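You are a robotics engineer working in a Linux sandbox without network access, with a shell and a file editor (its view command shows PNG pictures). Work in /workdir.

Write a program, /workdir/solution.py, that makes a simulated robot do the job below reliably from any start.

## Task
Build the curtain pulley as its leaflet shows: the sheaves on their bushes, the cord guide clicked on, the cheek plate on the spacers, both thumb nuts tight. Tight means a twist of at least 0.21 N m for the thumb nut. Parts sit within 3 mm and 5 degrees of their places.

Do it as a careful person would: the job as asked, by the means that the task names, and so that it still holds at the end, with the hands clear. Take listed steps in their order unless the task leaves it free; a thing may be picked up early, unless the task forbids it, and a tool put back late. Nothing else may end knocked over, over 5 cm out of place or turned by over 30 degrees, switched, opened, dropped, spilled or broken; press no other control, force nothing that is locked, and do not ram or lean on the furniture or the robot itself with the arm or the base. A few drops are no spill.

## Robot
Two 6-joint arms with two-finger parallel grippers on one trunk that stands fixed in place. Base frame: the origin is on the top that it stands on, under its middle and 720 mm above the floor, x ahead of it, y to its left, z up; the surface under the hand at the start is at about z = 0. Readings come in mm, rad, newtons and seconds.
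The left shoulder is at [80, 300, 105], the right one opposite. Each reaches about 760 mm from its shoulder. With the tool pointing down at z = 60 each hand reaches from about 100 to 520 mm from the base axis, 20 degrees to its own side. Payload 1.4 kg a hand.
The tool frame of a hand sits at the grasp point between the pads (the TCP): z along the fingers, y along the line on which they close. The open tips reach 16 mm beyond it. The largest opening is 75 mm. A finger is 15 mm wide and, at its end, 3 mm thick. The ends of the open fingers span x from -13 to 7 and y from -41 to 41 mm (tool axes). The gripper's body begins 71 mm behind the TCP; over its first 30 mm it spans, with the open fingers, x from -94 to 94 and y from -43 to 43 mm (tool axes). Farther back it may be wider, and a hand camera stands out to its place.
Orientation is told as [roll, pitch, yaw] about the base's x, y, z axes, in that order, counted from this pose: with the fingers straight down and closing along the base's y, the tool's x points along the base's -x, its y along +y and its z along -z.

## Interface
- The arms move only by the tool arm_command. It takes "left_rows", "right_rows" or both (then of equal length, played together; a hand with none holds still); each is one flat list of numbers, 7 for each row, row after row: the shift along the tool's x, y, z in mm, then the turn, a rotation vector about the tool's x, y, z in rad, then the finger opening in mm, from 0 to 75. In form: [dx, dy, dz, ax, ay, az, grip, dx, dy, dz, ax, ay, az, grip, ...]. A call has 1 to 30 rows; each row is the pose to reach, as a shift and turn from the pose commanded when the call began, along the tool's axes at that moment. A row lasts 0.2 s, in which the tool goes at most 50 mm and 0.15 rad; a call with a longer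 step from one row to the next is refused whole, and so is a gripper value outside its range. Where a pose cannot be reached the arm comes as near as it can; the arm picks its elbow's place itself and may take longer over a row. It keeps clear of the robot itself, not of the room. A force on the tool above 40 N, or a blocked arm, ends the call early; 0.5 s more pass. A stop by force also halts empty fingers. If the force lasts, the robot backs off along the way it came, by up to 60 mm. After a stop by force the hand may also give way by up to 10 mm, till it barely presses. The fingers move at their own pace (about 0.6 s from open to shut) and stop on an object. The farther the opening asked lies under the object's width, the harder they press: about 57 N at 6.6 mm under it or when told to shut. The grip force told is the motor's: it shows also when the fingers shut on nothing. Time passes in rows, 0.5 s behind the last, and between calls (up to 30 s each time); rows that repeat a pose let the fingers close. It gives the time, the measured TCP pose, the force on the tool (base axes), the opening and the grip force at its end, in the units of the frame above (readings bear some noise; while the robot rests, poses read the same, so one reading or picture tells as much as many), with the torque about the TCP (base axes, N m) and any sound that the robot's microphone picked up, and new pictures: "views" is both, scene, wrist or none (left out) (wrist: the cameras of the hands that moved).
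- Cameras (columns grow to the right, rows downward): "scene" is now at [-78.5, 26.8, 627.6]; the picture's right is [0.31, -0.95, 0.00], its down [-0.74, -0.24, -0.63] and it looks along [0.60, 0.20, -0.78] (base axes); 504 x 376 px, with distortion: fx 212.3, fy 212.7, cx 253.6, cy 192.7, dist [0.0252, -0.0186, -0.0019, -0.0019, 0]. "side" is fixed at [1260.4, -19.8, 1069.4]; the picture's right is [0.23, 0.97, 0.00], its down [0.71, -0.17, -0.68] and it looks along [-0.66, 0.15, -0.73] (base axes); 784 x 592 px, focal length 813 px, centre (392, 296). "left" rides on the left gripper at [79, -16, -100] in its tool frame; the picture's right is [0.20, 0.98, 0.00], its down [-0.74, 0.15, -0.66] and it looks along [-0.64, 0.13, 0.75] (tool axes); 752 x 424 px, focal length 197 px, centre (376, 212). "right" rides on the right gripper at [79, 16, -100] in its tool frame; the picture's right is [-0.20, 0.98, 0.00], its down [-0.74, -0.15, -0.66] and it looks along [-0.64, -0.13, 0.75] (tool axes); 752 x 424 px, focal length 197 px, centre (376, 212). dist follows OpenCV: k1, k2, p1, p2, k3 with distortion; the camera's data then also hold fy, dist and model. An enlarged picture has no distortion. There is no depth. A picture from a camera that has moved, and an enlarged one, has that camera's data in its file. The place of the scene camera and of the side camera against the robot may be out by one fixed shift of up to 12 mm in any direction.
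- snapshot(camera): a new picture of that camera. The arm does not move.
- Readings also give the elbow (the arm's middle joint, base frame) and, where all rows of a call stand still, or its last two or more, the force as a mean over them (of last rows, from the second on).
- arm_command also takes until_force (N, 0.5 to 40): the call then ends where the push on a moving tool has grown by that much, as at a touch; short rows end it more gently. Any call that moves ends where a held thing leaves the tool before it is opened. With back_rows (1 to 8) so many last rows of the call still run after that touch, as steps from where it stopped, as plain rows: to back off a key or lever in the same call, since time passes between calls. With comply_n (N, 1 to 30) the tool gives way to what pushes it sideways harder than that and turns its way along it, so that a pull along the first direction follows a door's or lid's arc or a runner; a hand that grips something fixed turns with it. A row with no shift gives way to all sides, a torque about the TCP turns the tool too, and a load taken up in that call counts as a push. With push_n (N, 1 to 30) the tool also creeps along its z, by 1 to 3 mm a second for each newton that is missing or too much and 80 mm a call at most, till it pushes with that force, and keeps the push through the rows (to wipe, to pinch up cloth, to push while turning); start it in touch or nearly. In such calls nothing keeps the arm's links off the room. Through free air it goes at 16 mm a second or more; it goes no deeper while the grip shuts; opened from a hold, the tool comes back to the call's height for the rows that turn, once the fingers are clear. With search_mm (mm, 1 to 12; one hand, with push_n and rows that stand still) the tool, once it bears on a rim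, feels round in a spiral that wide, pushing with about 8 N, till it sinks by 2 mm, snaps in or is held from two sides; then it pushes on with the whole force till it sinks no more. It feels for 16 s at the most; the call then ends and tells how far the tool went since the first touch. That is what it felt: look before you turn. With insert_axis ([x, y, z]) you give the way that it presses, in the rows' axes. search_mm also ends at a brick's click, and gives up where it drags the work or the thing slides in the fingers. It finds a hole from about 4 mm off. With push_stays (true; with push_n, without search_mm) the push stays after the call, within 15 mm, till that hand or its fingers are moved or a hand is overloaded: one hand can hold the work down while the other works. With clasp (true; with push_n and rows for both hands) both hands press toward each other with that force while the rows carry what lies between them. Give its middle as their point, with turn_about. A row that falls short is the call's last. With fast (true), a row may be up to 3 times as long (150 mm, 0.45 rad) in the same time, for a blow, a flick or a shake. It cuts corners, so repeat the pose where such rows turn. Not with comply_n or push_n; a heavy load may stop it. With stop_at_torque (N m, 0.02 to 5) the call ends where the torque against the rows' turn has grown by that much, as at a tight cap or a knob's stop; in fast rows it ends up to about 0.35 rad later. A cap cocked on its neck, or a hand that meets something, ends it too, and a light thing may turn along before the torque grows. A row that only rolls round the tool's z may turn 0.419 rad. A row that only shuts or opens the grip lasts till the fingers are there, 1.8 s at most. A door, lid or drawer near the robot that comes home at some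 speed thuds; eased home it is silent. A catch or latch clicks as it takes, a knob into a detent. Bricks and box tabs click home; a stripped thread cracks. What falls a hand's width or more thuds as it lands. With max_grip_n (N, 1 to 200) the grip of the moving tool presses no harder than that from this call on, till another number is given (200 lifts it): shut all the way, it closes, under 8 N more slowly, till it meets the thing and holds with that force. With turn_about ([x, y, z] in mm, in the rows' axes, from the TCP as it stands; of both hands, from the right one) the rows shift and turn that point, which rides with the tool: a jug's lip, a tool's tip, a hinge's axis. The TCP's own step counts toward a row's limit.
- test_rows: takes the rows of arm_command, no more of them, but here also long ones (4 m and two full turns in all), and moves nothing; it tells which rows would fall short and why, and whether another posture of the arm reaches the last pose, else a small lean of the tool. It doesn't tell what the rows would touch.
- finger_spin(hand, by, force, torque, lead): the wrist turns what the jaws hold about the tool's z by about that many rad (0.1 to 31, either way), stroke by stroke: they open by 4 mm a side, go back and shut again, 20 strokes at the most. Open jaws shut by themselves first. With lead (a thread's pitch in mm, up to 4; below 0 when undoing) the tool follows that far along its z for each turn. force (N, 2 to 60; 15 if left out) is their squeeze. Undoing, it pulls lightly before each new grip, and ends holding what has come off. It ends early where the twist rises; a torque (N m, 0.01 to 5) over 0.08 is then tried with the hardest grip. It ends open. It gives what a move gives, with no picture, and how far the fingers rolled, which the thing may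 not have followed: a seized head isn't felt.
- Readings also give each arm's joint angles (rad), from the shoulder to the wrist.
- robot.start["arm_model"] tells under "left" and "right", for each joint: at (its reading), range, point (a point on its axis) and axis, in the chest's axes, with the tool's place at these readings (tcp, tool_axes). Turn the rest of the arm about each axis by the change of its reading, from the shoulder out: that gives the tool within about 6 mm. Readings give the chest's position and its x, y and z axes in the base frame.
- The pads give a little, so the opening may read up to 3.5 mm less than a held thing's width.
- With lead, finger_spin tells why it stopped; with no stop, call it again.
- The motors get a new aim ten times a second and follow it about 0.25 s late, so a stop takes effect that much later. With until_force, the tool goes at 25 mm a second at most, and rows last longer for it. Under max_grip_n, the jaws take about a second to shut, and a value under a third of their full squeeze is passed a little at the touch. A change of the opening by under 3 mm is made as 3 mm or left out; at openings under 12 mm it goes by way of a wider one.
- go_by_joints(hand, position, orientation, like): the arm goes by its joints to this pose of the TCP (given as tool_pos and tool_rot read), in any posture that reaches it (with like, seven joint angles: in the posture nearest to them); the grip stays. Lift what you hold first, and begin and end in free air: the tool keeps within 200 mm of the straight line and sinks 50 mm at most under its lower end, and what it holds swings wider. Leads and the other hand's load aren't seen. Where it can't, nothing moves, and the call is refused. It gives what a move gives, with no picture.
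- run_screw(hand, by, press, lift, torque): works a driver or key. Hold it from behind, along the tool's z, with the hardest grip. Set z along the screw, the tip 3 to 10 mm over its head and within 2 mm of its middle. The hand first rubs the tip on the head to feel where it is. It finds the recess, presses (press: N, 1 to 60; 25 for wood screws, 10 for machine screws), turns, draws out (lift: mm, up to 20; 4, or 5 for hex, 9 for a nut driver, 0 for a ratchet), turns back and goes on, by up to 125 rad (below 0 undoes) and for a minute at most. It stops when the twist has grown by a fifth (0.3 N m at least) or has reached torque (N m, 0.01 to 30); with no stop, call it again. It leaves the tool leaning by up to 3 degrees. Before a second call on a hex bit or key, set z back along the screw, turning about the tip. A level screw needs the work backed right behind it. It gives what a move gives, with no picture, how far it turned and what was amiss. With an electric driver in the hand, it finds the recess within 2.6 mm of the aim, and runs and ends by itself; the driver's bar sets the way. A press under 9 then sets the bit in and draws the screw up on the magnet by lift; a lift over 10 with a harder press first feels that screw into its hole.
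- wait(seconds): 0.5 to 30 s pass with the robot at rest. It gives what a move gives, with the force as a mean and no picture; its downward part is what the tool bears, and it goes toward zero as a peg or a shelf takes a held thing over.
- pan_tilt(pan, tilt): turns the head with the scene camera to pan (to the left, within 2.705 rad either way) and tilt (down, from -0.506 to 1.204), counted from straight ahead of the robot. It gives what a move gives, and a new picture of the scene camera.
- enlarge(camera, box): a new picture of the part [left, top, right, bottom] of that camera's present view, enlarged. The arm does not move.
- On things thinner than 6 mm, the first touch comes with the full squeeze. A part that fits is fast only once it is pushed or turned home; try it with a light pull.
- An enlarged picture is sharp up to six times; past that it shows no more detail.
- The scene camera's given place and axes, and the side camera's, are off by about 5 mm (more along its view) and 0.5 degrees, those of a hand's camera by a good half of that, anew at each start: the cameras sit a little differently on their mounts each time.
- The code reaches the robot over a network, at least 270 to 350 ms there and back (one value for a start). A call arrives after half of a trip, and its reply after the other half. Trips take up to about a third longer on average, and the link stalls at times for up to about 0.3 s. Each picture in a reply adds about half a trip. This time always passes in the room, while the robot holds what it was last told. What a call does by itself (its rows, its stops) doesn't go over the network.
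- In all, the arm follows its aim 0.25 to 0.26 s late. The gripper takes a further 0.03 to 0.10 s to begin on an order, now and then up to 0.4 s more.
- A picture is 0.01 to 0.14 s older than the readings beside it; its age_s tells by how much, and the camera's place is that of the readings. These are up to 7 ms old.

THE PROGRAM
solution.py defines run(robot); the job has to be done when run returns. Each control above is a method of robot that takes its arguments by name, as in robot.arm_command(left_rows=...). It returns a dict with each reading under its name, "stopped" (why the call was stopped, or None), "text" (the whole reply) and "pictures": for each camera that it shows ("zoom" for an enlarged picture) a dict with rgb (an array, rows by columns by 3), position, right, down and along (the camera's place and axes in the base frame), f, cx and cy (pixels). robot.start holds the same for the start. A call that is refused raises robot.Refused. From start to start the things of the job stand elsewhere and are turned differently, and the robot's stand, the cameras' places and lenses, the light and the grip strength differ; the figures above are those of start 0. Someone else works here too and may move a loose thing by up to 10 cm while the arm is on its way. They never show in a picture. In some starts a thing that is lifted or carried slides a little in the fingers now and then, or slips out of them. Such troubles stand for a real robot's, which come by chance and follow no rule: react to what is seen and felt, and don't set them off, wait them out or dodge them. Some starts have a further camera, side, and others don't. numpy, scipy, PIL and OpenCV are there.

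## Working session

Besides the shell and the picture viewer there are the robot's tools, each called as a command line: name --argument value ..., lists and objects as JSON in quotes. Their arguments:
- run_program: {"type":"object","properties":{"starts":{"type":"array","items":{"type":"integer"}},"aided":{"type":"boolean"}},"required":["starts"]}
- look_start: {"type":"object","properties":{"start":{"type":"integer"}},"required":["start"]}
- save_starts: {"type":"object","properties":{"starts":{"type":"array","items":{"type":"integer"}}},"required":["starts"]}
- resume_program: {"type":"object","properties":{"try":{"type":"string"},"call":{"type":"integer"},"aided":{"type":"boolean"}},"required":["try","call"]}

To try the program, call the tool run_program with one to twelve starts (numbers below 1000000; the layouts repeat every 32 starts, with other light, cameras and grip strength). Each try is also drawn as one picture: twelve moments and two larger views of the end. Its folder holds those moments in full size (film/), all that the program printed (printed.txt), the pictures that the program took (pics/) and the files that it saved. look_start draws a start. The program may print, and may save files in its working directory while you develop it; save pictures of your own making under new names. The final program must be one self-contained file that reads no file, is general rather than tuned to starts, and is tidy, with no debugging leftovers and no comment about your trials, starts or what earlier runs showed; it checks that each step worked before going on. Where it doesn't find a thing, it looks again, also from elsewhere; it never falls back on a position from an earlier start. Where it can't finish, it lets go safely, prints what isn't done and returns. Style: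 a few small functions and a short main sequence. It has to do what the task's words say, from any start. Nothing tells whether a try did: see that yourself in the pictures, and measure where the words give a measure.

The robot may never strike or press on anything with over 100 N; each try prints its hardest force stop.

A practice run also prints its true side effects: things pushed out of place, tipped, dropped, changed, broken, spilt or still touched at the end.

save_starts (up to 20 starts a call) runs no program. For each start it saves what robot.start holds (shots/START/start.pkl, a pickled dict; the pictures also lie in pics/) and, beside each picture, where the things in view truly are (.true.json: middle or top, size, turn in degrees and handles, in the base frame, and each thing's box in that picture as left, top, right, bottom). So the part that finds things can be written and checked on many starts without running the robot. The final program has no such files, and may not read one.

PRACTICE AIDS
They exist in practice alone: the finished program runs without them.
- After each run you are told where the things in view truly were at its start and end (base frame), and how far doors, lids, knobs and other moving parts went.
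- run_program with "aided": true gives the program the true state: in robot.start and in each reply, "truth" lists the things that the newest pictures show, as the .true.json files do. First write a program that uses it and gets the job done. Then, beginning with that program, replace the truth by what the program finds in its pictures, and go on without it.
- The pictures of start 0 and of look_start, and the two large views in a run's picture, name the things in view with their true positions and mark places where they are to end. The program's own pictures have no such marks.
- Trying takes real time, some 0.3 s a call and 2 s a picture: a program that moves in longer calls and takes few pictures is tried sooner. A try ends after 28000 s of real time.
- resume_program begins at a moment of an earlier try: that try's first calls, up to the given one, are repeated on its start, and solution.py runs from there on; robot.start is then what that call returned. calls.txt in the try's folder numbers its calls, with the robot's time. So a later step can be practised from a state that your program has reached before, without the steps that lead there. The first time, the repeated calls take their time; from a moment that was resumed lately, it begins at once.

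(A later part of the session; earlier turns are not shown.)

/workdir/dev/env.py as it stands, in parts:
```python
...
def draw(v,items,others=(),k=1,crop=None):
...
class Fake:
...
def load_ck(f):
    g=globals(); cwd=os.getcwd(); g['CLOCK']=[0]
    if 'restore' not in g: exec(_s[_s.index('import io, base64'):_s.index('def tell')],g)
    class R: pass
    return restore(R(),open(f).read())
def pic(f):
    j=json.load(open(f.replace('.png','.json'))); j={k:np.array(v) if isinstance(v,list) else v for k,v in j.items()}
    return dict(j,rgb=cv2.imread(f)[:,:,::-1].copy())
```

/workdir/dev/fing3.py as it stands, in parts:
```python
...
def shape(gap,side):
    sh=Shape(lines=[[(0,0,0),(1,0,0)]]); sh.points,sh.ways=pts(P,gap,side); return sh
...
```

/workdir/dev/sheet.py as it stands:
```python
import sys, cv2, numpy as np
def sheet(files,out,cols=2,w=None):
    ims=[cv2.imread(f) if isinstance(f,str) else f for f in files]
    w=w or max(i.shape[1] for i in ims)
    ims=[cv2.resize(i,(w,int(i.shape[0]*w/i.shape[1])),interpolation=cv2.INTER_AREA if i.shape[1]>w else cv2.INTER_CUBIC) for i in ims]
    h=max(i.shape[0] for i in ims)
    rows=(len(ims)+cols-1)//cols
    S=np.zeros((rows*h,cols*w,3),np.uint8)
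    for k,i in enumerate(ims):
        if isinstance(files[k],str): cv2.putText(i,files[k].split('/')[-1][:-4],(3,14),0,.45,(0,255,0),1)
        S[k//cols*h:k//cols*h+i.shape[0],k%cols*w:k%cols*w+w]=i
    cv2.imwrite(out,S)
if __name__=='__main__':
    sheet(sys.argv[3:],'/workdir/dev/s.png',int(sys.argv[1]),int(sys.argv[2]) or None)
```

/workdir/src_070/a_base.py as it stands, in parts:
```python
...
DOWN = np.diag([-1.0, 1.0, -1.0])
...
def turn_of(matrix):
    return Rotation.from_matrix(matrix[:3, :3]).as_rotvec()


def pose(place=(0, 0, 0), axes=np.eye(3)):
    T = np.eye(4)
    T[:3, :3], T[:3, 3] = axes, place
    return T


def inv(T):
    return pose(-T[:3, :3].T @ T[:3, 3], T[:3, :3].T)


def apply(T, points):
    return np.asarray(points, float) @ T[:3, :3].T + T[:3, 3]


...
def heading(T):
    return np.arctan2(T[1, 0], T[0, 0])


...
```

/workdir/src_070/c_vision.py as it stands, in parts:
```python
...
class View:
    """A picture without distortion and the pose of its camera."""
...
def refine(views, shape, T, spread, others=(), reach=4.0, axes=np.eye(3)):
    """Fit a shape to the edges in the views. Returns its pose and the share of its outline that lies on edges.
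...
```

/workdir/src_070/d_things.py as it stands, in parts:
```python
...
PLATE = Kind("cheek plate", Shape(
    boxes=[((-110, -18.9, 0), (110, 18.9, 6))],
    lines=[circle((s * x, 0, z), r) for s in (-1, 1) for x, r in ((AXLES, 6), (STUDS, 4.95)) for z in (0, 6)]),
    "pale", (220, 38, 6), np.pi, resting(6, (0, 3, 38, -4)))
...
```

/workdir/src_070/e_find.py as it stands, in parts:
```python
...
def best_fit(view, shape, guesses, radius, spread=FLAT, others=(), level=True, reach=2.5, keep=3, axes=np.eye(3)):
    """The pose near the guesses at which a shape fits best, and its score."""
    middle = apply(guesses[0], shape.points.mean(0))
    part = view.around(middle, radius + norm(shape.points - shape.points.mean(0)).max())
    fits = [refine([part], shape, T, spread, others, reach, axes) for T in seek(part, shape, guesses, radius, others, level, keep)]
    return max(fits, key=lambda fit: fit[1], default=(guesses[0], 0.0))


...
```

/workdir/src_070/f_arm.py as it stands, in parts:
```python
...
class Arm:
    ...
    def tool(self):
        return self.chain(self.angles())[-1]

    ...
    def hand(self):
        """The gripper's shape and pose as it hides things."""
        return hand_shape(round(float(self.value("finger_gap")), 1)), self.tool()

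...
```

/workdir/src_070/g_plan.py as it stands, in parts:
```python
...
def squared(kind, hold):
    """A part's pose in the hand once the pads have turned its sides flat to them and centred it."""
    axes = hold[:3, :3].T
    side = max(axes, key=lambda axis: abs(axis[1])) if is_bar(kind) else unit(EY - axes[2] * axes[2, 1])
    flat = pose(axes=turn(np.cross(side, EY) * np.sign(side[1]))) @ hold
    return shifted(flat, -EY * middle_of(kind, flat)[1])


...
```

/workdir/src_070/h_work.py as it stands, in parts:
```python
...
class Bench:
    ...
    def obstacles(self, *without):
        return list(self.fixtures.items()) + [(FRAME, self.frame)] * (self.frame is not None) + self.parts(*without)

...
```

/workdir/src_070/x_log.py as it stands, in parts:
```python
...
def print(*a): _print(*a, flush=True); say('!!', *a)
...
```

View /workdir/dev/s.png

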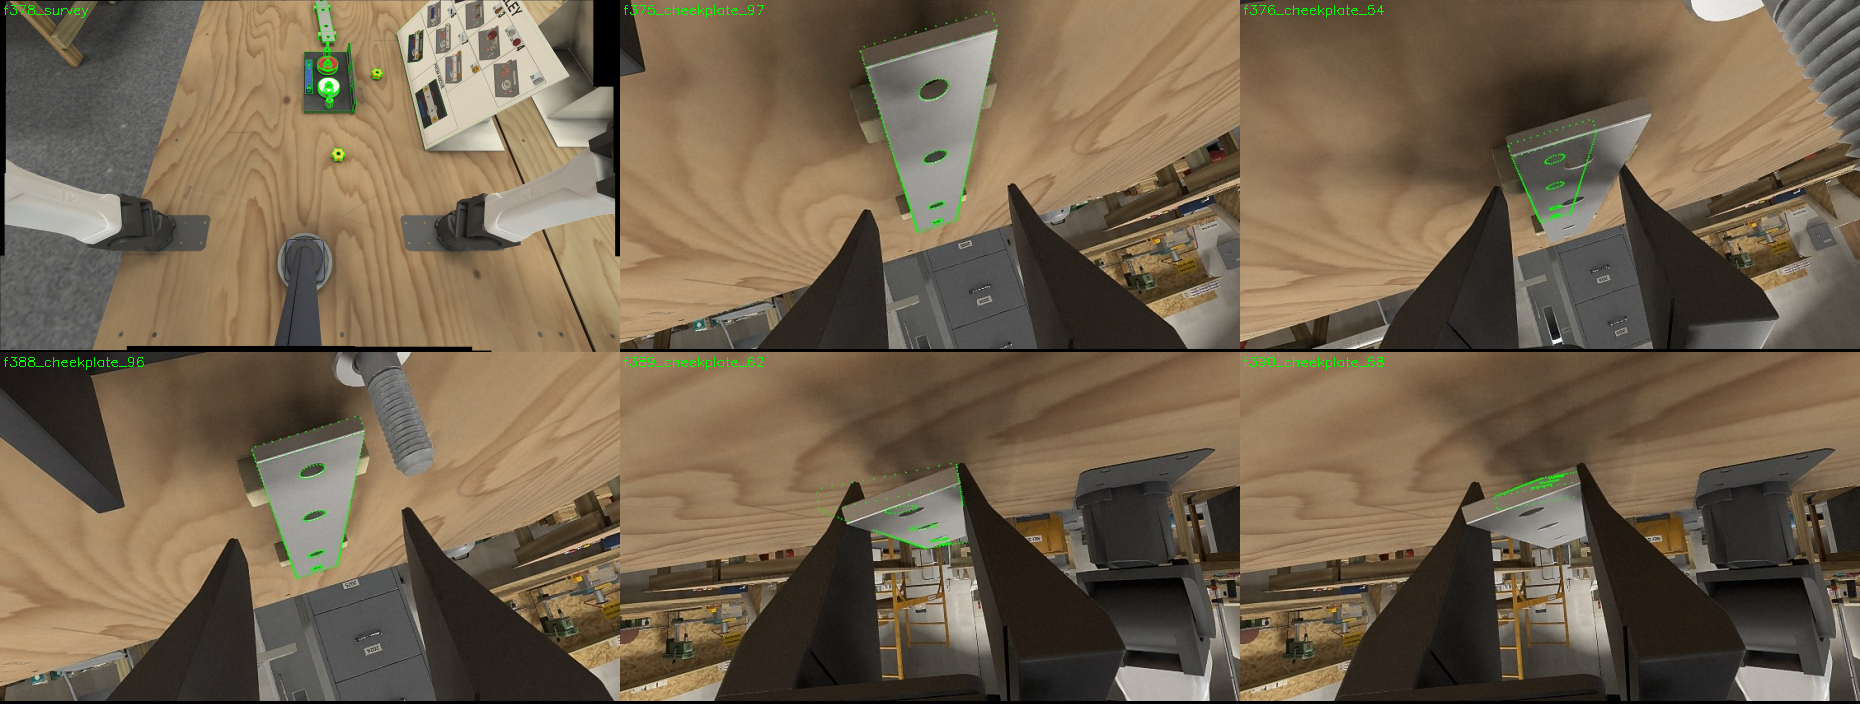

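```bash
cd /workdir; for r in 052_start67 054_start99 066_start163 066_start195 066_start227; do echo == $r; awk '/CHECKPOINT.*cheek/{f=1} /CHECKPOINT.*thumb/{f=0} f' runs/$r/trace.txt | grep -v "fit frame" | cut -c1-150 | head -24; done
```

```text
== 052_start67
 853.1 CHECKPOINT 483 cheek plate
 853.1 plan r 20 t44
 853.1 pick  
 861.4    fit cheek plate [223] 0.93 [ 0.83  0.01  0.02 -0.04 -0.01  0.  ]
 863.4    move [661.9 -81.3  57.1] off [-1.1 -0.  -0.9] [ 0.2 -0.1 -0.2] F [-4.8 -1.7 -0.9] gap 56.1
 864.6    move [670.7 -77.1  43.1] off [ 5.6  1.1 11.7] [ 0.4 -1.4 -0.1] F [ 1.1  0.8 -0.1] gap 56.1
 869.0    move [675.8 -74.7  35.1] off [-3.4 -0.1 -8.1] [-0.2  1.2  0.3] F [ 4.   1.7 -0.2] gap 56.1
 871.0    grip 37.6 56.7
 872.2    move [653.7 -85.3  70.1] off [ -6.3  -2.  -12.5] [-0.8  2.3 -0. ] F [5.1 2.3 0.3] gap 37.6
 872.2   pick -> True cpu 0
 872.2 set_down  right  
 877.2    fit cheek plate [224] 0.33 [-4.84 -1.24  1.06 -0.02  0.16 -0.45]
 877.2    fit cheek plate [225] 0.61 [ 0.11  0.   -0.06 -0.25 -0.06  0.09]
 883.4    move [170.2  89.6  18.8] off [1.2 1.  0.9] [ 0.3 -0.   0. ] F [-0.9 -2.5 -0.4] gap 37.4
 888.0    move [169.7  95.1  10.8] off [1.1 5.8 7.4] [ 1.6 -0.3  0.3] F [-1.7 -5.3  8.6] gap 37.4
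 889.3    push [170.8 100.9  18.2] off [-0.5  0.3  0.6] [ 0.  -0.1  0.2] F 0 [-1.4 -3.5  6.4] T [-0.08 -0.14 -0.07]
 891.0    TEXT right hand out of reach, approached as far as the arm can: row 1 (row 1: the arm can't take that pose from this posture; short by 0.0 m
 892.7    push [172.4  77.1  55.6] off [ -2.8  -8.5 -21.2] [ 0.1 -0.   0.2] F 0 [ 0.5  1.9 -0.4] T [ 0.05 -0.02  0.  ]
 892.7 plan r 2 t10
 892.7 pick  
 898.2    fit cheek plate [226] 0.32 [ 2.33 -0.32 -4.49  0.04 -0.15  0.09]
 898.2 found [('nut', 0, 232, -85, 9), ('nut', 0, 486, -208, 9), ('pla', 0, 175, 153, 3)] frame [468.87 -70.22] MISSING []
 898.2   pick -> False cpu 2
 898.2 plan r 3 t10
== 054_start99
 854.0 CHECKPOINT 492 cheek plate
 854.0 plan r 19 t44
 854.0 pick  
 861.7    fit cheek plate [217] 0.95 [ 0.03 -0.01  0.02 -0.01 -0.02 -0.01]
 863.5    move [655.4 -60.5  54.4] off [-1.7  0.7 -3. ] [-0.1  0.4 -0.1] F [-7.7 -1.5 -1.6] gap 56.1
 864.6    move [664.2 -56.2  40.4] off [ 0.  -0.5 -2.2] [ 0.   0.3 -0. ] F [-5.5 -2.5 -1.5] gap 56.1
 866.7    move [669.2 -53.8  32.4] off [-0.3  0.  -1.9] [-0.1  0.1  0. ] F [1.4 0.2 0.1] gap 56.1
 868.1    grip 37.6 57.4
 870.1    move [647.2 -64.5  67.4] off [ 1.3  2.5 11.2] [ 0.4 -1.3  0. ] F [ 4.7  1.  -0.2] gap 37.6
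 870.1   pick -> True cpu 0
 870.1 set_down  right  
 875.0    fit cheek plate [218] 0.30 [ 2.74  0.82 -0.08  0.21 -1.06  0.12]
 875.0    fit cheek plate [219] 0.44 [-0.04  0.11  0.02 -0.02 -0.01 -0.14]
 879.8    move [150.2 109.6  22.8] off [0.4 0.6 0.2] [ 0.2 -0.1  0. ] F [ 0.4  0.5 -0.6] gap 37.6
 884.0    move [149.7 115.1  14.8] off [0.9 3.8 6. ] [ 1.2 -0.  -0.1] F [-1.  -2.5  5.8] gap 37.6
 885.0    push [150.7 118.9  20.7] off [-0.   0.2  0.5] [0.  0.1 0. ] F 0 [ 0.5 -2.2  5.1] T [-0.14 -0.1  -0.05]
 888.5    push [151.4  95.3  57.7] off [ -0.6  -3.9 -16.3] [-2.3  0.7 -0.2] F 0 [-1.1 -1.  -0.2] T [ 0.02 -0.03 -0.01]
 888.5 plan r 2 t10
 888.5 pick  
 893.7    fit cheek plate [220] 0.32 [ 2.24 -0.36 -1.94 -0.01 -0.08  0.07]
 893.7 found [('nut', 0, 226, -66, 9), ('nut', 0, 481, -187, 9)] frame [463.82 -49.22] leaflet [ 452.8  -363.06] -179.9 MISSING ['cheek plate']
 893.7 !! Trouble: the cheek plate is not where it was.
 899.0    move [149.  144.3  89.3] off [ 0.1 -0.4 -4.8] [-0.4  0.1 -0.1] F [0.4 1.8 0. ] gap 65.3
 912.0 survey 
== 066_start163
 980.4 CHECKPOINT 517 cheek plate
 980.4 plan r 39 t44
 980.4 pick  
 988.8    fit cheek plate [225] 0.90 [ 0.03 -0.    0.02 -0.04 -0.03 -0.  ]
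 990.8    move [679.5 -59.9  50.5] off [-0.7  0.6 -1.5] [ 0.3 -0.4 -0.1] F [-4.4 -2.2 -0.2] gap 56.0
 990.8    fit cheek plate [226] 0.60 [-4.15  0.08  0.63  0.01  0.15 -0.03]
 990.8 found [('nut', 0, 234, -72, 9), ('nut', 0, 491, -193, 9)] frame [473.39 -55.76] leaflet [ 460.19 -374.24] 179.9 MISSING ['cheek plate']
 990.8 !! Trouble: the cheek plate is not where it was.
1000.5    move [655.6 -71.3  87.1] off [-2.   0.3 -7.3] [-0.7  1.3 -0.2] F [4.7 2.2 1.3] gap 66.0
1011.3 survey 
1025.9 found [('nut', 0, 234, -72, 9), ('nut', 0, 491, -193, 9), ('pla', 0, 725, -51, 19)] frame [474.02 -55.75] leaflet [ 460.34 -374.3 ] 180.0 MISSI
1025.9   survey ->  cpu 13
1025.9 explore  
1025.9 plan r 49 t44
1025.9 pick  
1050.2    TEXT right hand out of reach, approached as far as the arm can: row 4 (row 4: the arm is stretched; short by 17.0 mm and 0.035 rad)
1050.2    fit cheek plate [229] 0.00 [0. 0. 0. 0. 0. 0.]
1050.2 found [('nut', 0, 234, -72, 9), ('nut', 0, 491, -193, 9)] frame [474.02 -55.75] leaflet [ 460.34 -374.3 ] 180.0 MISSING ['cheek plate']
1050.2 !! Trouble: the cheek plate is not where it was.
1060.1 survey 
1074.8 found [('nut', 0, 234, -72, 9), ('nut', 0, 491, -193, 9)] frame [473.99 -55.75] leaflet [ 460.34 -374.31] 179.9 MISSING ['cheek plate']
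1074.8   survey ->  cpu 15
1074.8 come_over  ('cheek plate', (0, 0, 32)) 10
1098.0    fit cheek plate [233] 0.37 [-3.55  0.4  -1.08  0.11 -0.39  0.06]
== 066_start195
1016.4 CHECKPOINT 570 cheek plate
1016.4 plan r 39 t44
1016.4 pick  
1024.1    fit cheek plate [261] 0.97 [ 0.05 -0.    0.   -0.03 -0.02 -0.  ]
1026.0    move [665.6 -66.1  50.5] off [-0.2 -1.9  1.6] [ 0.5 -0.8  0. ] F [-3.4 -2.  -1. ] gap 56.0
1026.0    fit cheek plate [262] 0.52 [ 2.26 -0.04 -0.6   0.09 -0.08  0.  ]
1026.0 found [('nut', 0, 222, -76, 9), ('nut', 0, 477, -200, 9)] frame [460.19 -62.67] leaflet [ 444.86 -383.23] 179.6 MISSING ['cheek plate']
1026.0 !! Trouble: the cheek plate is not where it was.
1038.6    move [641.5 -78.8  79.3] off [-1.6  0.9  2.6] [-0.1 -0.1 -0.1] F [3.3 2.5 0.8] gap 65.9
1051.0 survey 
1068.5 found [('nut', 0, 222, -76, 9), ('nut', 0, 477, -201, 9), ('pla', 0, 711, -61, 19)] frame [460.4  -62.66] leaflet [ 444.88 -383.2 ] 179.6 MISSI
1068.5   survey ->  cpu 18
1068.5 explore  
1068.5 plan r 47 t44
1068.5 pick  
1100.4    fit cheek plate [265] 0.95 [-0.77 -0.01  0.03  0.13 -0.1  -0.03]
1104.3    move [664.1 -64.6  51.4] off [-0.3 -4.   0.2] [-0.1  0.1 -0.3] F [ 1.3  0.6 -0.6] gap 56.0
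1104.3    fit cheek plate [266] 0.94 [ 7.71  0.09 -0.47  0.1   0.31  0.06]
1104.3 !! Trouble: the cheek plate is out of this hand's reach.
1107.9    move [640.1 -77.3  82.9] off [1.7 1.1 2. ] [-0.   0.2 -0.1] F [5.2 1.7 0.3] gap 65.9
1120.1 survey 
1137.9 found [('nut', 0, 222, -76, 9), ('nut', 0, 477, -200, 9), ('pla', 0, 711, -61, 19)] frame [460.39 -62.67] leaflet [ 444.92 -383.23] 179.6 MISSI
1137.9   survey ->  cpu 19
1137.9 explore  
== 066_start227
1208.5 CHECKPOINT 669 cheek plate
1208.5 plan r 39 t44
1208.5 pick  
1216.4    fit cheek plate [302] 0.91 [ 0.83  0.02 -0.1   0.13  0.03 -0.  ]
1218.4    move [674.7 -62.   49.4] off [-1.4 -0.1  0. ] [ 0.  -0.7  0.3] F [-2.6 -0.8  1.3] gap 56.1
1218.4    fit cheek plate [303] 0.61 [-0.26  0.   -0.04  0.03  0.08  0.  ]
1218.4 found [('nut', 0, 232, -72, 9), ('nut', 0, 486, -196, 9)] frame [469.13 -57.85] leaflet [ 458.56 -381.39] 179.5 MISSING ['cheek plate']
1218.4 !! Trouble: the cheek plate is not where it was.
1228.1    move [649.3 -73.7  80.5] off [-2.3 -1.2 -3.6] [-0.4  1.3 -0.2] F [4.1 0.6 1.2] gap 66.0
1240.9 survey 
1258.9 found [('nut', 0, 232, -72, 9), ('nut', 0, 486, -196, 9), ('pla', 0, 716, -55, 19)] frame [469.04 -57.76] leaflet [ 458.57 -381.39] 179.5 MISSI
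1258.9   survey ->  cpu 16
1258.9 explore  
1258.9 plan r 43 t44
1258.9 pick  
1288.4    fit cheek plate [306] 0.93 [ 0.99  0.04 -0.09  0.11  0.02  0.  ]
1290.3    move [674.9 -61.2  50. ] off [-3.  -0.7  1.2] [ 0.4 -0.7 -0.2] F [-4.5 -1.2 -0.4] gap 56.1
1290.3    fit cheek plate [307] 0.59 [-4.08  0.    0.4  -0.08 -0.09  0.01]
1290.3 found [('nut', 0, 232, -72, 9), ('nut', 0, 486, -196, 9)] frame [469.04 -57.76] leaflet [ 458.57 -381.39] 179.5 MISSING ['cheek plate']
1290.3 !! Trouble: the cheek plate is not where it was.
1298.9    move [648.4 -73.3  87.8] off [-2.2 -0.4 -8.5] [-0.7  1.9 -0. ] F [5.3 1.9 1.6] gap 66.0
1310.0 survey 
1327.8 found [('nut', 0, 232, -72, 9), ('nut', 0, 486, -196, 9)] frame [469.07 -57.77] leaflet [ 458.56 -381.39] 179.5 MISSING ['cheek plate']
1327.8   survey ->  cpu 14
```

```bash
cd /workdir; grep -n -E "^ *(9[6-9][0-9]|10[0-9][0-9]|11[0-2][0-9])\b" runs/070_start291/calls.txt | grep -E "right" | grep enlarge | cut -c1-140; ls runs/070_start291/pics | tail -300 | head -5; ls runs/070_start291/pics | wc -l; cat dev/t_hook3.py | head -40
```

```text
648_zoom.json
648_zoom.png
649_zoom.json
649_zoom.png
652_zoom.json
1232
from env import *
for f,Lp in (('265/ck_329',(609.49,-61.79,-138.6)),('201/ck_327',(626.91,-60.46,-138.7)),('233/ck_*',(602.79,-46.46,-138.1))):
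    fs=sorted(glob.glob('/workdir/runs/066_start'+f+'*spacer.txt')); b=load_ck(fs[-1])
    L=yawed(np.radians(Lp[2]),(*Lp[:2],0))@pose((0,-96.5,0)); b.fixtures[LEAFLET]=b.fixtures[BEHIND]=L; b.made_way=True
    tr=[l for l in open(os.path.dirname(fs[-1])+'/trace.txt') if 'found' in l and '%.2f'%Lp[0] in l][0]
    import re; xy=[float(a) for a in re.search(r"'spa', 0, (\d+), (\d+)",tr).groups()]
    th=[t for t in b.loose if t.kind is SPACER]; b.loose=[Thing(SPACER,SPACER.rests[0],pose((*xy,0))) if t is th[0] else t for t in b.loose]; th=[t for t in b.loose if t.kind is SPACER]
    c,rest=plan_fetch(b,th,STEPS[5]); arm=c.arm; print(f,xy,arm.name,'%.0f'%c.cost,'spacer in leaflet',apply(inv(L),th[0].middle))
    arm.load=(SPACER,squared(SPACER,c.hold)); arm.reply[arm.name+'_finger_gap']=16.3; obs=b.obstacles(th[0])
    for w in (backed(c.start,HOVER)[:3,3]-c.start[:3,3],way_out(arm,c.start,obs)):
        print('  ',w,'local',L[:3,:3].T@w,[int(clearance(arm,arm.solve(shifted(c.start,w*s)),[(LEAFLET,L)],16,arm.load)) for s in (0,.1,.25,.5,.75,1)],'q2 %.2f'%arm.solve(shifted(c.start,w))[2])
    q0=arm.solve(shifted(c.start,w)); arm.angles=lambda:q0
    print('   route',[int(clearance(arm,q,[(LEAFLET,L)],16,arm.load)) for q in route(arm,arm.solve(backed(c.end,HOVER)),obs)])
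```

```bash
cd /workdir; tail -n +960 runs/070_start291/calls.txt | grep -n -E "enlarge" | grep right | cut -c1-160 | head -20; sed -n 965,968p runs/070_start291/calls.txt | cut -c1-200; cat runs/070_start291/pics/649_zoom.json; ls runs/070_start291/pics | sort -n | tail -4
```

```text
965 1873.1 s arm_command
966 1880.1 s arm_command
967 1887.0 s arm_command
968 1891.1 s arm_command
{"position": [351.7, -9.4, 86.3], "right": [-0.1419, 0.9875, -0.0687], "down": [0.3965, 0.1204, 0.9101], "along": [0.907, 0.1019, -0.4086], "f": 345.4, "cx": 382.1, "cy": 273.3, "age_s": 0.116}1256_scene.json
1256_scene.png
1257_zoom.json
1257_zoom.png
```

```bash
cd /workdir; cat >> dev/env.py <<'E'
def put(arm,p,gap):
    """set the arm's readings to those of a picture; returns the View with the true camera"""
    v=View(p); R=v.told@inv(arm.told_mount); arm.reply=dict(arm.reply)
    arm.reply[arm.name+'_tool_pos']=R[:3,3]; arm.reply[arm.name+'_tool_rot']=Rotation.from_matrix(R[:3,:3]@DOWN.T).as_euler('xyz'); arm.reply[arm.name+'_finger_gap']=gap
    v.camera=arm.tool()@arm.mount; return v
def zooms(run,first=0):
    out=[]
    for f in sorted(glob.glob(run+'/pics/*_zoom.json'),key=lambda f:int(f.split('/')[-1].split('_')[0])):
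        j=json.load(open(f)); n=int(f.split('/')[-1].split('_')[0])
        if n>=first and j['position'][2]<450: out.append((n,j['position'],round(j['f'])))
    return out
E
cd dev; python3 -c "
from env import *
for r,n in (('291',960),('323',570),('355',520),('121',400)):
    print(r,zooms('/workdir/runs/070_start'+r,n)[:26])
"
```

```text
291 [(968, [310.2, 240.1, 116.3], 584), (976, [357.4, -10.8, 150.3], 492), (977, [357.4, -10.8, 150.3], 431), (980, [354.1, -11.7, 113.9], 494), (981, [354.1, -11.7, 113.9], 377), (986, [353.5, -11.9, 105.3], 494), (987, [353.5, -11.9, 105.3], 366), (989, [354.2, -13.0, 92.3], 496), (990, [354.2, -13.0, 92.3], 348), (992, [354.3, -12.9, 90.6], 496), (993, [354.3, -12.9, 90.6], 346), (995, [353.6, -12.9, 89.2], 496), (996, [353.6, -12.9, 89.2], 345), (998, [355.2, -11.4, 90.5], 496), (999, [355.2, -11.4, 90.5], 343), (1001, [354.2, -12.0, 88.7], 496), (1002, [354.1, -12.0, 88.7], 343), (1004, [353.3, -12.7, 87.9], 496), (1005, [353.5, -12.5, 88.0], 344), (1007, [353.2, -11.6, 86.4], 494), (1008, [353.2, -11.6, 86.4], 341), (1011, [353.7, -12.4, 87.8], 494), (1012, [353.9, -12.5, 88.2], 344), (1016, [338.3, -13.1, 116.0], 526), (1017, [338.3, -13.1, 116.0], 410), (1024, [527.3, -90.4, 88.5], 398)]
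323 [(577, [353.6, 17.3, 163.2], 498), (578, [353.6, 17.3, 163.2], 451), (581, [355.6, 15.2, 128.2], 496), (582, [355.6, 15.2, 128.2], 384), (585, [355.8, 14.7, 120.4], 496), (586, [355.7, 14.8, 120.5], 372), (589, [356.0, 15.7, 121.9], 495), (590, [356.0, 15.6, 121.8], 373), (592, [356.1, 14.9, 108.6], 496), (593, [356.1, 14.9, 108.6], 352), (595, [355.8, 15.8, 105.2], 496), (596, [355.7, 15.8, 105.1], 347), (598, [355.2, 16.2, 103.3], 496), (599, [355.2, 16.2, 103.3], 345), (601, [355.4, 16.2, 103.2], 496), (602, [355.4, 16.2, 103.2], 344), (604, [356.2, 16.3, 102.9], 496), (605, [356.2, 16.3, 102.9], 343), (607, [355.8, 15.4, 101.7], 496), (608, [355.8, 15.5, 101.7], 341), (610, [355.5, 15.4, 101.0], 496), (611, [355.5, 15.4, 101.0], 341), (614, [356.3, 14.7, 102.6], 492), (615, [356.4, 14.7, 102.6], 342), (619, [347.1, 10.4, 135.2], 519), (620, [347.1, 10.4, 135.2], 410)]
355 [(528, [351.5, 16.6, 164.6], 495), (529, [351.5, 16.6, 164.6], 458), (534, [356.3, 13.6, 128.8], 494), (535, [356.3, 13.6, 128.8], 385), (540, [354.3, 13.7, 123.6], 492), (541, [354.3, 13.7, 123.6], 378), (545, [355.2, 12.7, 122.1], 492), (546, [355.2, 12.7, 122.1], 375), (548, [355.6, 13.1, 106.8], 492), (549, [355.6, 13.1, 106.8], 349), (551, [355.6, 13.9, 105.9], 495), (552, [355.6, 13.9, 105.9], 348), (554, [355.2, 14.0, 104.5], 495), (555, [355.2, 14.0, 104.5], 348), (557, [354.3, 15.1, 103.5], 495), (558, [354.3, 15.1, 103.5], 348), (561, [354.4, 14.7, 103.0], 495), (562, [354.4, 14.7, 103.0], 345), (564, [354.5, 13.9, 101.4], 494), (565, [354.5, 13.9, 101.4], 343), (569, [345.7, 9.7, 134.8], 522), (570, [345.7, 9.7, 134.8], 412), (573, [526.0, -86.9, 89.0], 406), (582, [541.4, -82.5, 57.0], 357), (612, [526.3, -83.7, 88.3], 404), (614, [547.0, -78.9, 79.7], 354)]
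121 [(404, [286.4, -211.7, 195.2], 511), (405, [286.4, -211.7, 195.2], 489), (409, [286.2, -200.3, 161.6], 507), (410, [286.2, -200.3, 161.6], 408), (415, [286.0, -201.1, 155.1], 507), (416, [286.0, -201.1, 155.1], 395), (418, [286.9, -208.2, 139.6], 513), (419, [286.9, -208.2, 139.6], 370), (421, [287.1, -207.5, 136.9], 513), (422, [287.1, -207.5, 136.9], 365), (424, [286.3, -208.2, 135.8], 513), (425, [286.3, -208.2, 135.8], 363), (427, [286.0, -207.8, 135.3], 513), (428, [286.0, -207.9, 135.3], 362), (431, [285.6, -207.2, 135.1], 513), (432, [285.6, -207.2, 135.1], 360), (434, [286.3, -206.5, 135.2], 515), (435, [286.3, -206.5, 135.2], 360), (437, [286.4, -207.4, 134.7], 515), (438, [286.4, -207.4, 134.7], 359), (441, [286.7, -207.4, 135.1], 515), (442, [286.6, -207.3, 135.1], 360), (446, [287.8, -207.9, 168.5], 539), (447, [287.8, -207.9, 168.5], 430), (451, [361.2, 158.9, 183.3], 338), (467, [338.7, -189.0, 196.9], 285)]
```

```bash
cd /workdir/dev; python3 -c "
from env import *
for r,n in (('291',1020),('323',620),('355',571)):
    print(r,[(n,[int(a) for a in p],f) for n,p,f in zooms('/workdir/runs/070_start'+r,n) if p[2]<100])
print([(n,[int(a) for a in p],f) for n,p,f in zooms('/workdir/runs/070_start121',448)][:40])
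"; grep -n -A45 "CHECKPOINT 406" ../runs/070_start121/trace.txt | grep -v "fit frame" | cut -c1-190; sed -n '/CHECKPOINT 406/,$p' ../runs/070_start121/trace.txt | sed -n 46,66p | cut -c1-190
```

```text
291 [(1024, [527, -90, 88], 398), (1026, [550, -79, 73], 342), (1027, [548, -80, 74], 307), (1064, [528, -91, 84], 394), (1067, [544, -80, 69], 347), (1075, [546, -76, 76], 344), (1112, [527, -89, 83], 394), (1114, [546, -80, 74], 345), (1115, [547, -80, 77], 310), (1118, [444, -61, 95], 319), (1124, [486, -93, 87], 475), (1135, [107, -31, 64], 416)]
323 [(624, [523, -88, 89], 410), (626, [550, -78, 83], 354), (627, [548, -79, 78], 318), (656, [527, -91, 89], 402), (658, [544, -79, 65], 354), (661, [554, -84, 67], 492), (664, [529, -87, 82], 398), (669, [546, -78, 72], 354), (699, [524, -87, 85], 404), (701, [548, -79, 80], 353), (702, [547, -79, 79], 318), (852, [519, -87, 82], 412), (854, [549, -77, 81], 350), (855, [548, -78, 80], 316), (884, [524, -90, 86], 406), (886, [551, -80, 85], 350), (887, [548, -80, 78], 316)]
355 [(573, [526, -86, 89], 406), (582, [541, -82, 57], 357), (612, [526, -83, 88], 404), (614, [547, -78, 79], 354), (615, [547, -79, 81], 318), (645, [526, -89, 89], 405), (647, [548, -80, 83], 353), (648, [546, -81, 78], 318), (800, [527, -88, 92], 407), (809, [544, -81, 75], 359), (838, [556, -87, 71], 340), (843, [582, -74, 54], 277), (845, [584, -73, 55], 279)]
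[(451, [361, 158, 183], 338), (467, [338, -189, 196], 285), (468, [338, -189, 197], 424), (473, [338, -191, 195], 282), (474, [338, -191, 195], 422), (479, [338, -192, 189], 282), (480, [338, -192, 189], 408), (484, [336, -191, 189], 284), (485, [336, -191, 189], 408), (488, [336, -189, 185], 283), (489, [336, -189, 185], 398), (491, [335, -188, 186], 283), (492, [335, -188, 186], 400), (494, [338, -189, 183], 284), (495, [338, -189, 183], 393), (497, [335, -186, 176], 284), (498, [335, -186, 176], 375), (502, [334, -178, 210], 346), (503, [334, -178, 210], 447), (506, [341, -208, 206], 357), (507, [341, -208, 206], 459), (533, [344, -261, 168], 356), (534, [344, -261, 168], 455), (543, [154, -187, 278], 494), (544, [154, -187, 278], 494), (545, [154, -187, 278], 494), (546, [154, -187, 278], 494), (547, [154, -187, 278], 494), (555, [406, -362, 193], 494), (556, [406, -362, 193], 494), (557, [406, -362, 193], 494), (560, [207, -549, 290], 494), (561, [207, -549, 290], 494), (562, [207, -549, 290], 494), (563, [207, -549, 290], 494), (572, [300, 259, 238], 494), (573, [300, 260, 238], 494), (574, [300, 260, 238], 494), (575, [300, 260, 238], 494), (576, [300, 260, 238], 494)]
447: 744.2 CHECKPOINT 406 cheek plate
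448- 744.2 plan r 4 t10
449- 744.2 pick  
450- 758.5    fit cheek plate [199] 0.86 [ 0.01 -0.01 -0.03 -0.09  0.07 -0.01]
451- 763.7    move [365.9 101.3  50.8] off [ 1.  -0.4  0.4] [-0.2  0.  -0.1] F [3.9 3.8 1.1] gap 56.1
452- 764.8    move [364.6 103.5  36.8] off [-0.8 -1.7  1.9] [-0.1  0.4 -0. ] F [3.4 2.7 1. ] gap 56.1
453- 769.8    move [363.9 104.7  28.8] off [-0.5  0.1 -0.5] [ 0.  -0.2  0.1] F [-0.6 -0.5  0.6] gap 56.1
454- 771.2    grip 37.4 50.6
455- 771.2   wayout [-18.   8.  35.] instead of [ 3. -5. 35.]
456- 772.4    move [345.4 112.3  63.8] off [ -1.   -2.9 -10.8] [-1.4  0.8 -0.1] F [-0.1  0.2 -2.2] gap 37.4
457- 772.4   pick -> True cpu 1
458- 784.7 enter  right ('cheek plate', (0, 0, 32))
459- 784.7    fit cheek plate [200] 0.91 [-1.42  0.04  0.83  0.01 -0.57  0.34]
461- 784.7   sight [ 6.2 -0.8 40.4] tilt [-0.1 -2.3  0.3]
462- 790.2    move [ 353.6 -133.6   81.6] off [ 0.8 -1.4  0.4] [-0.1  0.   0.1] F [2.  2.5 0. ] gap 37.4
463- 790.2    fit cheek plate [202] 0.90 [ 0.29 -0.05 -0.11 -0.02  0.21 -0.03]
465- 790.2   sight [-0.4 -1.3 35.5] tilt [-0.   0.3  0. ]
466- 795.5    move [ 353.2 -134.7   75.5] off [0.8 0.7 0.8] [ 0.2 -0.2  0. ] F [-2.8 -2.5 -1.9] gap 37.4
467- 795.5    fit cheek plate [204] 0.95 [-0.06 -0.08 -0.44 -0.06 -0.06  0.02]
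469- 795.5   sight [ 0.2 -2.2 29.9] tilt [-0.2 -0.6 -0. ]
470- 799.8    move [ 351.8 -134.    75.5] off [-0.3 -0.   0.4] [-0.  -0.   0.1] F [-0.7 -0.9 -2.5] gap 37.4
471- 799.8    fit cheek plate [206] 0.90 [-0.1   0.01 -0.03 -0.05  0.41 -0.05]
473- 799.8   sight [-1.3  0.4 29.2] tilt [-0.2  0.6 -0.1]
474- 803.4    push [ 352.  -133.    67.6] off [-0.8  1.4  4.6] [-0.1 -0.3  0.3] F 2 [1.6 1.9 3.2] T [ 0.11  0.05 -0.02]
475- 803.4    fit cheek plate [208] 0.89 [-0.18 -0.02 -0.03 -0.07 -0.65 -0.01]
477- 803.4   sight [ 0.7  1.  25.9] tilt [-0.2 -0.4  0.3]
478- 809.5    push [ 352.2 -132.2   69.4] off [-1.7 -0.   2.9] [-0.6 -0.3  0.4] F 3 [-1.4 -0.7  2.1] T [ 0.05 -0.01  0.01]
479- 809.5    fit cheek plate [210] 0.91 [ 0.27  0.   -0.1  -0.09 -0.86 -0.05]
481- 809.5   sight [ 1.3  2.2 26. ] tilt [-0.4 -0.3  0.6]
482- 815.6    push [ 352.8 -133.5   69.3] off [-1.2  0.8  0.1] [0.3 0.4 0.7] F 3 [-2.3 -1.8  1.2] T [ 0.26 -0.01  0.06]
483- 815.6    fit cheek plate [212] 0.87 [ 0.27 -0.04 -0.13 -0.09 -1.64 -0.07]
485- 815.6   sight [ 1.5  0.2 22.1] tilt [ 0.4 -2.1  0.5]
486- 815.6 work_down  right ('cheek plate', (0, 0, 32))  22.1
487- 819.2    STOPPED stopped in row 7 (right hand): the force on the tool changed by as muc
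488- 819.2    push [ 352.  -133.8   44.3] off [-0.7  2.  16.9] [ 1.  -0.9  0.6] F 0 [ 1.   1.2 -0.9] T [-0.02  0.03  0.04]
489- 819.2    fit cheek plate [214] 0.86 [-0.46  0.18  0.87 -0.05 -7.38 -0.11]
491- 819.2   sight [ 1.2  0.3 14.6] tilt [-0.7 -8.4  0.5]
492- 821.5    push [ 351.3 -131.8   61.2] off [ 0.   0.  -0.4] [-0.3  0.3  0.1] F 0 [ 0.8 -0.9  0.5] T [ 0.12  0.05 -0.05]
 821.5    push [ 351.3 -131.8   61.2] off [ 0.   0.  -0.4] [-0.3  0.3  0.1] F 0 [ 0.8 -0.9  0.5] T [ 0.12  0.05 -0.05]
 824.5    push [ 349.5 -124.9   95.6] off [-2.2 -2.1 -2.1] [-1.   0.8  0. ] F 0 [-0.5 -0.7 -0.5] T [ 0.03 -0.01  0.  ]
 824.5   work_down -> True cpu 0
 824.5    fit frame [216] 0.79 [ 0.32 -0.98 -0.78  0.28 -0.1   0.26]
 824.5    fit cheek plate [217] 0.79 [-0.2  -0.03 -2.76 -0.18  1.89  0.02]
 824.5   seated [ 0.  -2.  18.2] tilt [4.5 0.4]
 824.5 come_over  ('cheek plate', (0, 0, 32)) 18.25
 829.1    fit frame [218] 0.64 [ 0.81  1.14  0.22  0.69 -0.97 -0.43]
 829.1    fit frame [219] 0.71 [ 0.71  1.71 -0.76  0.48 -0.24 11.33]
 829.1    fit frame [220] 0.71 [ 0.01  0.01 -0.    0.01  0.   -0.  ]
 829.1    fit cheek plate [221] 0.58 [-0.22  0.2  -0.96  0.32  0.31 -0.02]
 829.1   seated NONE
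 829.1 !! Trouble: the cheek plate is not seen on its pins.
 841.2 survey 
 853.4 found [('nut', 0, 190, -5, 9), ('nut', 0, 209, -487, 9)] frame [ 354.53 -131.06] leaflet [ 638.74 -100.56] -88.6 MISSING ['cheek plate']
 853.4   survey ->  cpu 10
 853.4 come_over  ('cheek plate', (0, 0, 32)) 10
 879.5    fit frame [223] 0.59 [-1.29 -0.48  0.62  0.31 -0.37 -0.22]
 879.5    fit frame [224] 0.62 [-1.55 -1.2   1.28  0.47 -0.83 10.98]
 879.5    fit frame [225] 0.62 [ 0.03 -0.01  0.02  0.01 -0.   -0.  ]
 879.5    fit cheek plate [226] 0.56 [ 3.26 -0.4   2.2   0.16 -0.28 -0.1 ]
```

```bash
cd /workdir; R=runs/070_start121; python3 dev/sheet.py 3 640 $R/f212* $R/f214* $R/f217* $R/f221* $R/f226* $R/f225*
```

```text
(no output)
```

View /workdir/dev/s.png

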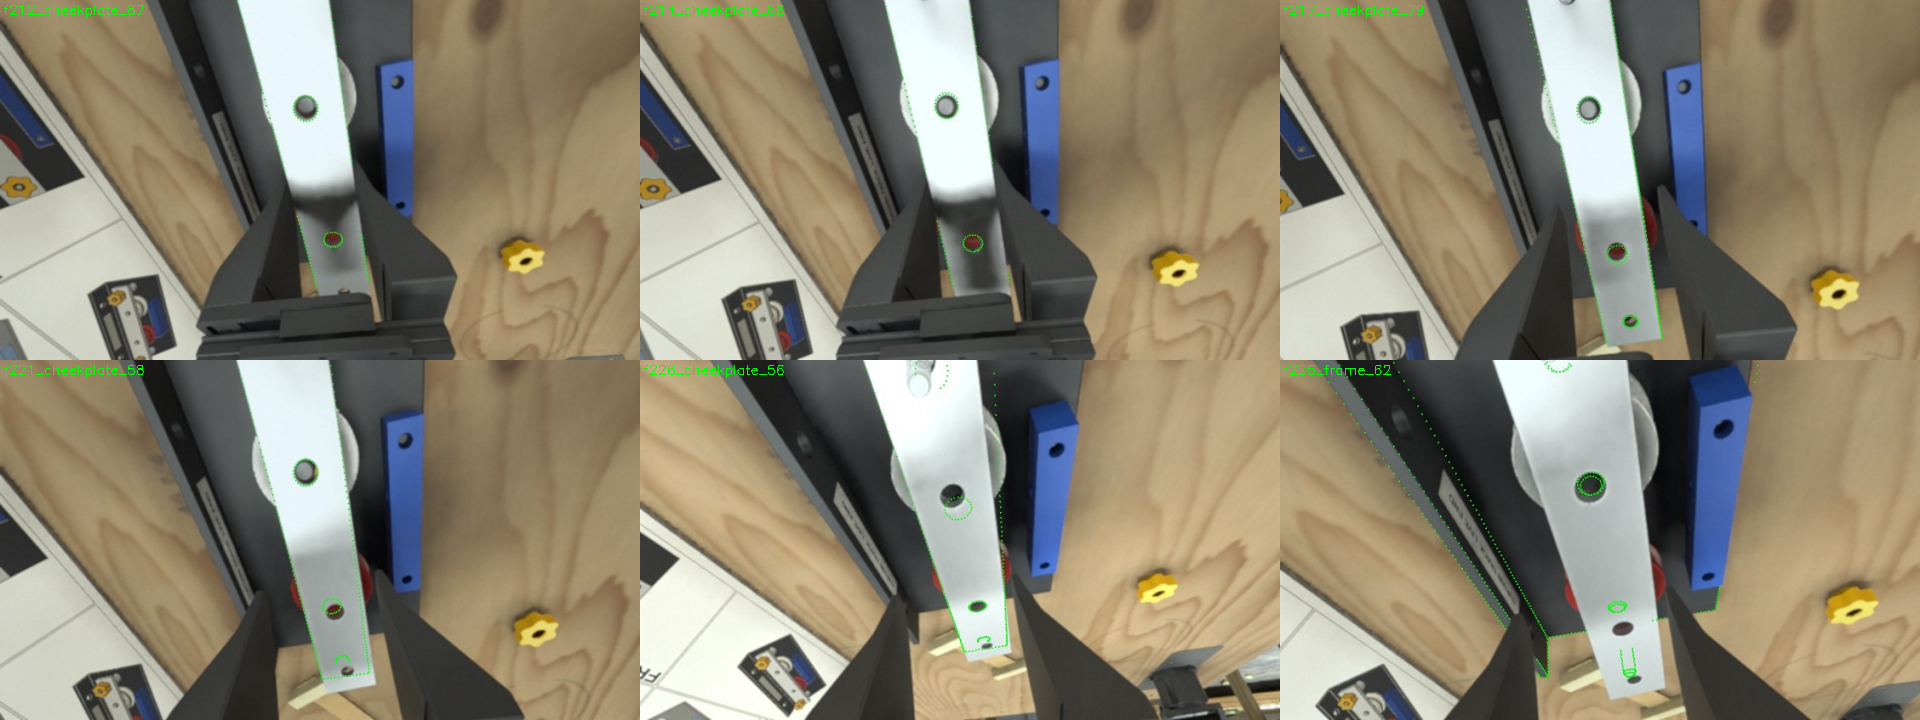

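```bash
cd /workdir; for d in runs/05[124]_* runs/066_* runs/070_*; do dev/ts.sh $d | grep -o '^[0-9]*_start[0-9]*\||[0-9]*pla[^|]*' | sed 's/ ?[a-z]*[0-9]*:0\.[0-9]*//g; s/ MISS[^]]*\]//g' | tr '\n' ' ' | cut -c1-130; echo; done | grep pla | awk '{$2=""; print}' | paste - - | column -t -s $'\t' | cut -c1-230
```

```text
bash: column: command not found
```

```bash
cd /workdir; for d in runs/05[124]_* runs/066_* runs/070_*; do dev/ts.sh $d | grep -o '^[0-9]*_start[0-9]*\||[0-9]*pla[^|]*' | sed 's/ ?[a-z]*[0-9]*:0\.[0-9]*//g; s/ MISS[^]]*\]//g; s/|[0-9]*pla/P/; s/_start/:/' | tr '\n' ' ' | cut -c1-100; echo; done | grep P
```

```text
051:32 P l10t42 37 29 29 26 16 W 0 S0.1  
051:42 P l1 41 36 29 19 W 1 1 S-0.5  
051:43 P l1 39 36 31 18 W -0 S-0.8  
051:44 P l7t35 40 36 29 18 W 4 0 S0.1  
051:46 P l5t28 STOP(nd): the held thing left the tool; the comman) STOP(nd): the held thing left the
051:49 P l3t20 44 36 28 18 W 1 -0 S-0.0  
051:50 P l3t20 43 36 29 30 26 14 W 0 S-0.0  
051:51 P l1t10 44 37 29 16 W 0 S-0.0  
051:52 P l1t10 37 28 28 19 W 0 S-0.8  
051:53 P l3t10 41 36 29 18 W 1 1 S0.8  
051:55 P l5t28 43 34 27 26 15 W 13 0 S-0.1  
051:56 P l2t10 42 37 28 30 17 W 0 S0.2  
052:33 P l2t10 45 39 29 26 26 26 26 30 30 29 26 13 W 0 S0.3  
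052:57 P r4t10 42 36 28 29 25 18 W 3 0 S0.1  
052:59 P l1t10 42 35 29 24 17 W 1 S-0.7  
052:60 P l5t28 40 38 30 17 W 0 S0.6  
052:62 P l1t10 39 36 30 18 W 0 S0.3  
052:67 P r20t44 <set_down> {right hand out of reach, appro} r2t10 r3t10 38 29 26 14 W 11 0 S-0.1  
052:72 P l3t20 42 38 28 15 W 0 S-0.0  
052:79 P l1 40 36 29 29 12 W -0 S-0.7  
052:85 P l2t10 40 37 29 18 W -0 S-0.1  
052:90 P l4t10 42 35 28 19 W -0 S-0.7  
052:93 P l5t10 44 35 30 19 W 0 S0.0  
052:95 P l6t28 STOP(nd): the held thing left the tool; the comman) !!Trouble: the cheek plate is not
054:127 P l5t28 44 35 30 30 19 W 0 S0.1  
054:131 P r20t44 <set_down> r2t20 r2t20 !!Trouble: the cheek plate is not seen in the hand. <survey>
054:64 P l10t42 41 35 29 20 W 5 0 S0.2  
054:86 P l7t20 41 36 29 29 18 W 3 -1 S0.2  
054:99 P r19t44 <set_down> r2t10 !!Trouble: the cheek plate is not where it was. <survey> r3t20 42 3
066:104 P l3t20 STOP(nd): the held thing left the tool; the comman) !!Trouble: the left arm was stop
066:112 P l6t28 39 36 29 18 W 0 S0.1  
066:113 P l3t20 38 36 29 16 W 0 S0.5  
066:118 P l7t20 43 36 29 17 W -0 S-0.3  
066:159 P l5t28 42 37 28 15 W -0 S-0.2  
066:163 P r39t44 !!Trouble: the cheek plate is not where it was. <survey> r49t44 {right hand out of 
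066:195 P r39t44 !!Trouble: the cheek plate is not where it was. <survey> r47t44 !!Trouble: the chee
066:201 P l16t37 <set_down> l1 43 35 29 20 W 5 -0 S-0.5  
066:227 P r39t44 !!Trouble: the cheek plate is not where it was. <survey> r43t44 !!Trouble: the chee
066:233 P l16t37 <set_down> l1t10 40 37 30 28 18 W -0 S-0.1  
066:265 P l16t37 <set_down> l1 43 37 30 18 W -0 S-0.0  
070:103 P l2t10 43 37 30 26 26 15 W 1 S-0.2  
070:109 P l2t10 44 35 30 28 20 W 0 S-0.1  
070:114 P l3t20 43 36 31 30 26 26 26 26 28 32 26 26 26 15 W 1 S0.5  
070:117 P l2t10 40 34 29 18 W -0 S-0.1  
070:121 P r4t10 40 36 30 29 26 26 22 W 15 S18.2 <come_over> SNONE !!Trouble: the cheek plate is not 
070:223 P l5t28 STOP(nd): the held thing left the tool; the comman) !!Trouble: the left arm was stop
070:291 P r39t44 !!Trouble: the cheek plate is not where it was. <survey> r47t44 !!Trouble: the chee
070:297 P l16t37 <set_down> l1 42 37 30 17 W 0 S-0.1  
070:323 P r35t44 !!Trouble: the cheek plate is not where it was. <survey> r39t44 r44t54 r47t44 !!Tro
070:329 P l16t37 <set_down> l1t10 44 36 29 28 27 27 28 28 30 27 27 27 19 W 0 S0.5  
070:355 P r44t44 !!Trouble: the cheek plate is out of this hand's reach. <survey> r50t44 !!Trouble: 
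```

```bash
cd /workdir/dev; cat > t_end.py <<'E'
from env import *
R='/workdir/runs/070_start291'
b=load_ck(R+'/ck_962_cheekplate.txt'); arm=b.arms[0]
th=[t for t in b.loose if t.kind is PLATE][0]
spread=[4,4,4,.008,.008,.1]
v=put(arm,pic(R+'/pics/1124_zoom.png'),55.4); oth=[arm.hand()]+b.obstacles(th)
T,s=best_fit(v,PLATE.shape,[th.T],14,spread,oth,level=False,keep=5); print('hover',s,T[:3,3],np.degrees(heading(T)))
tool0=arm.tool(); print(np.degrees(np.arccos(-tool0[2,2])),np.degrees(np.arcsin(tool0[2,1])))
grip=pose((633.8,-60.2,28.7),tool0[:3,:3]); hold=inv(grip)@T
v=put(arm,pic(R+'/pics/1135_zoom.png'),37.8); tool=arm.tool(); oth=[arm.hand()]
ims=[]
for name,h in (('plain',hold),('squared',squared(PLATE,hold))):
    G=tool@h; print(name,h[:3,3],np.degrees(turn_of(G)),apply(G,PLATE.shape.points)[:,2].min())
    ims.append(draw(v,[(PLATE.shape,G)],oth))
    for sp in ([3,.7,3,.01,.05,.01],[3,.7,3,.1,.1,.1]):
        F,s=refine([v],PLATE.shape,G,sp,oth,2.5,tool[:3,:3]); D=inv(G)@F; print('  ',s,D[:3,3],np.degrees(turn_of(D)))
        ims.append(draw(v,[(PLATE.shape,F)],oth))
sheet([i[100:330,230:530] for i in ims],'s.png',3,600)
E
python3 t_end.py
```

```text
hover 0.9642159797544554 [719.643 -50.198  18.191] 5.151861923806659
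43.679705610337315 10.261920726155925
plain [-57.339 -13.598  64.085] [-10.87   -8.198  65.493] 16.80495697504298
   0.3744688874124749 [-0.773 -0.318 -0.255] [-0.004 -0.144 -0.422]
   0.3730471876502799 [-1.548 -0.223 -0.237] [-0.778 -0.056 -0.556]
squared [-57.344  -0.005  65.474] [-2.404 -1.423 74.941] 19.6815301540225
   0.30348608380068476 [0.44  0.253 0.023] [-0.022 -0.177  0.139]
   0.3311081693819451 [ 0.04   0.204 -0.078] [-2.455 -0.043  0.627]
```

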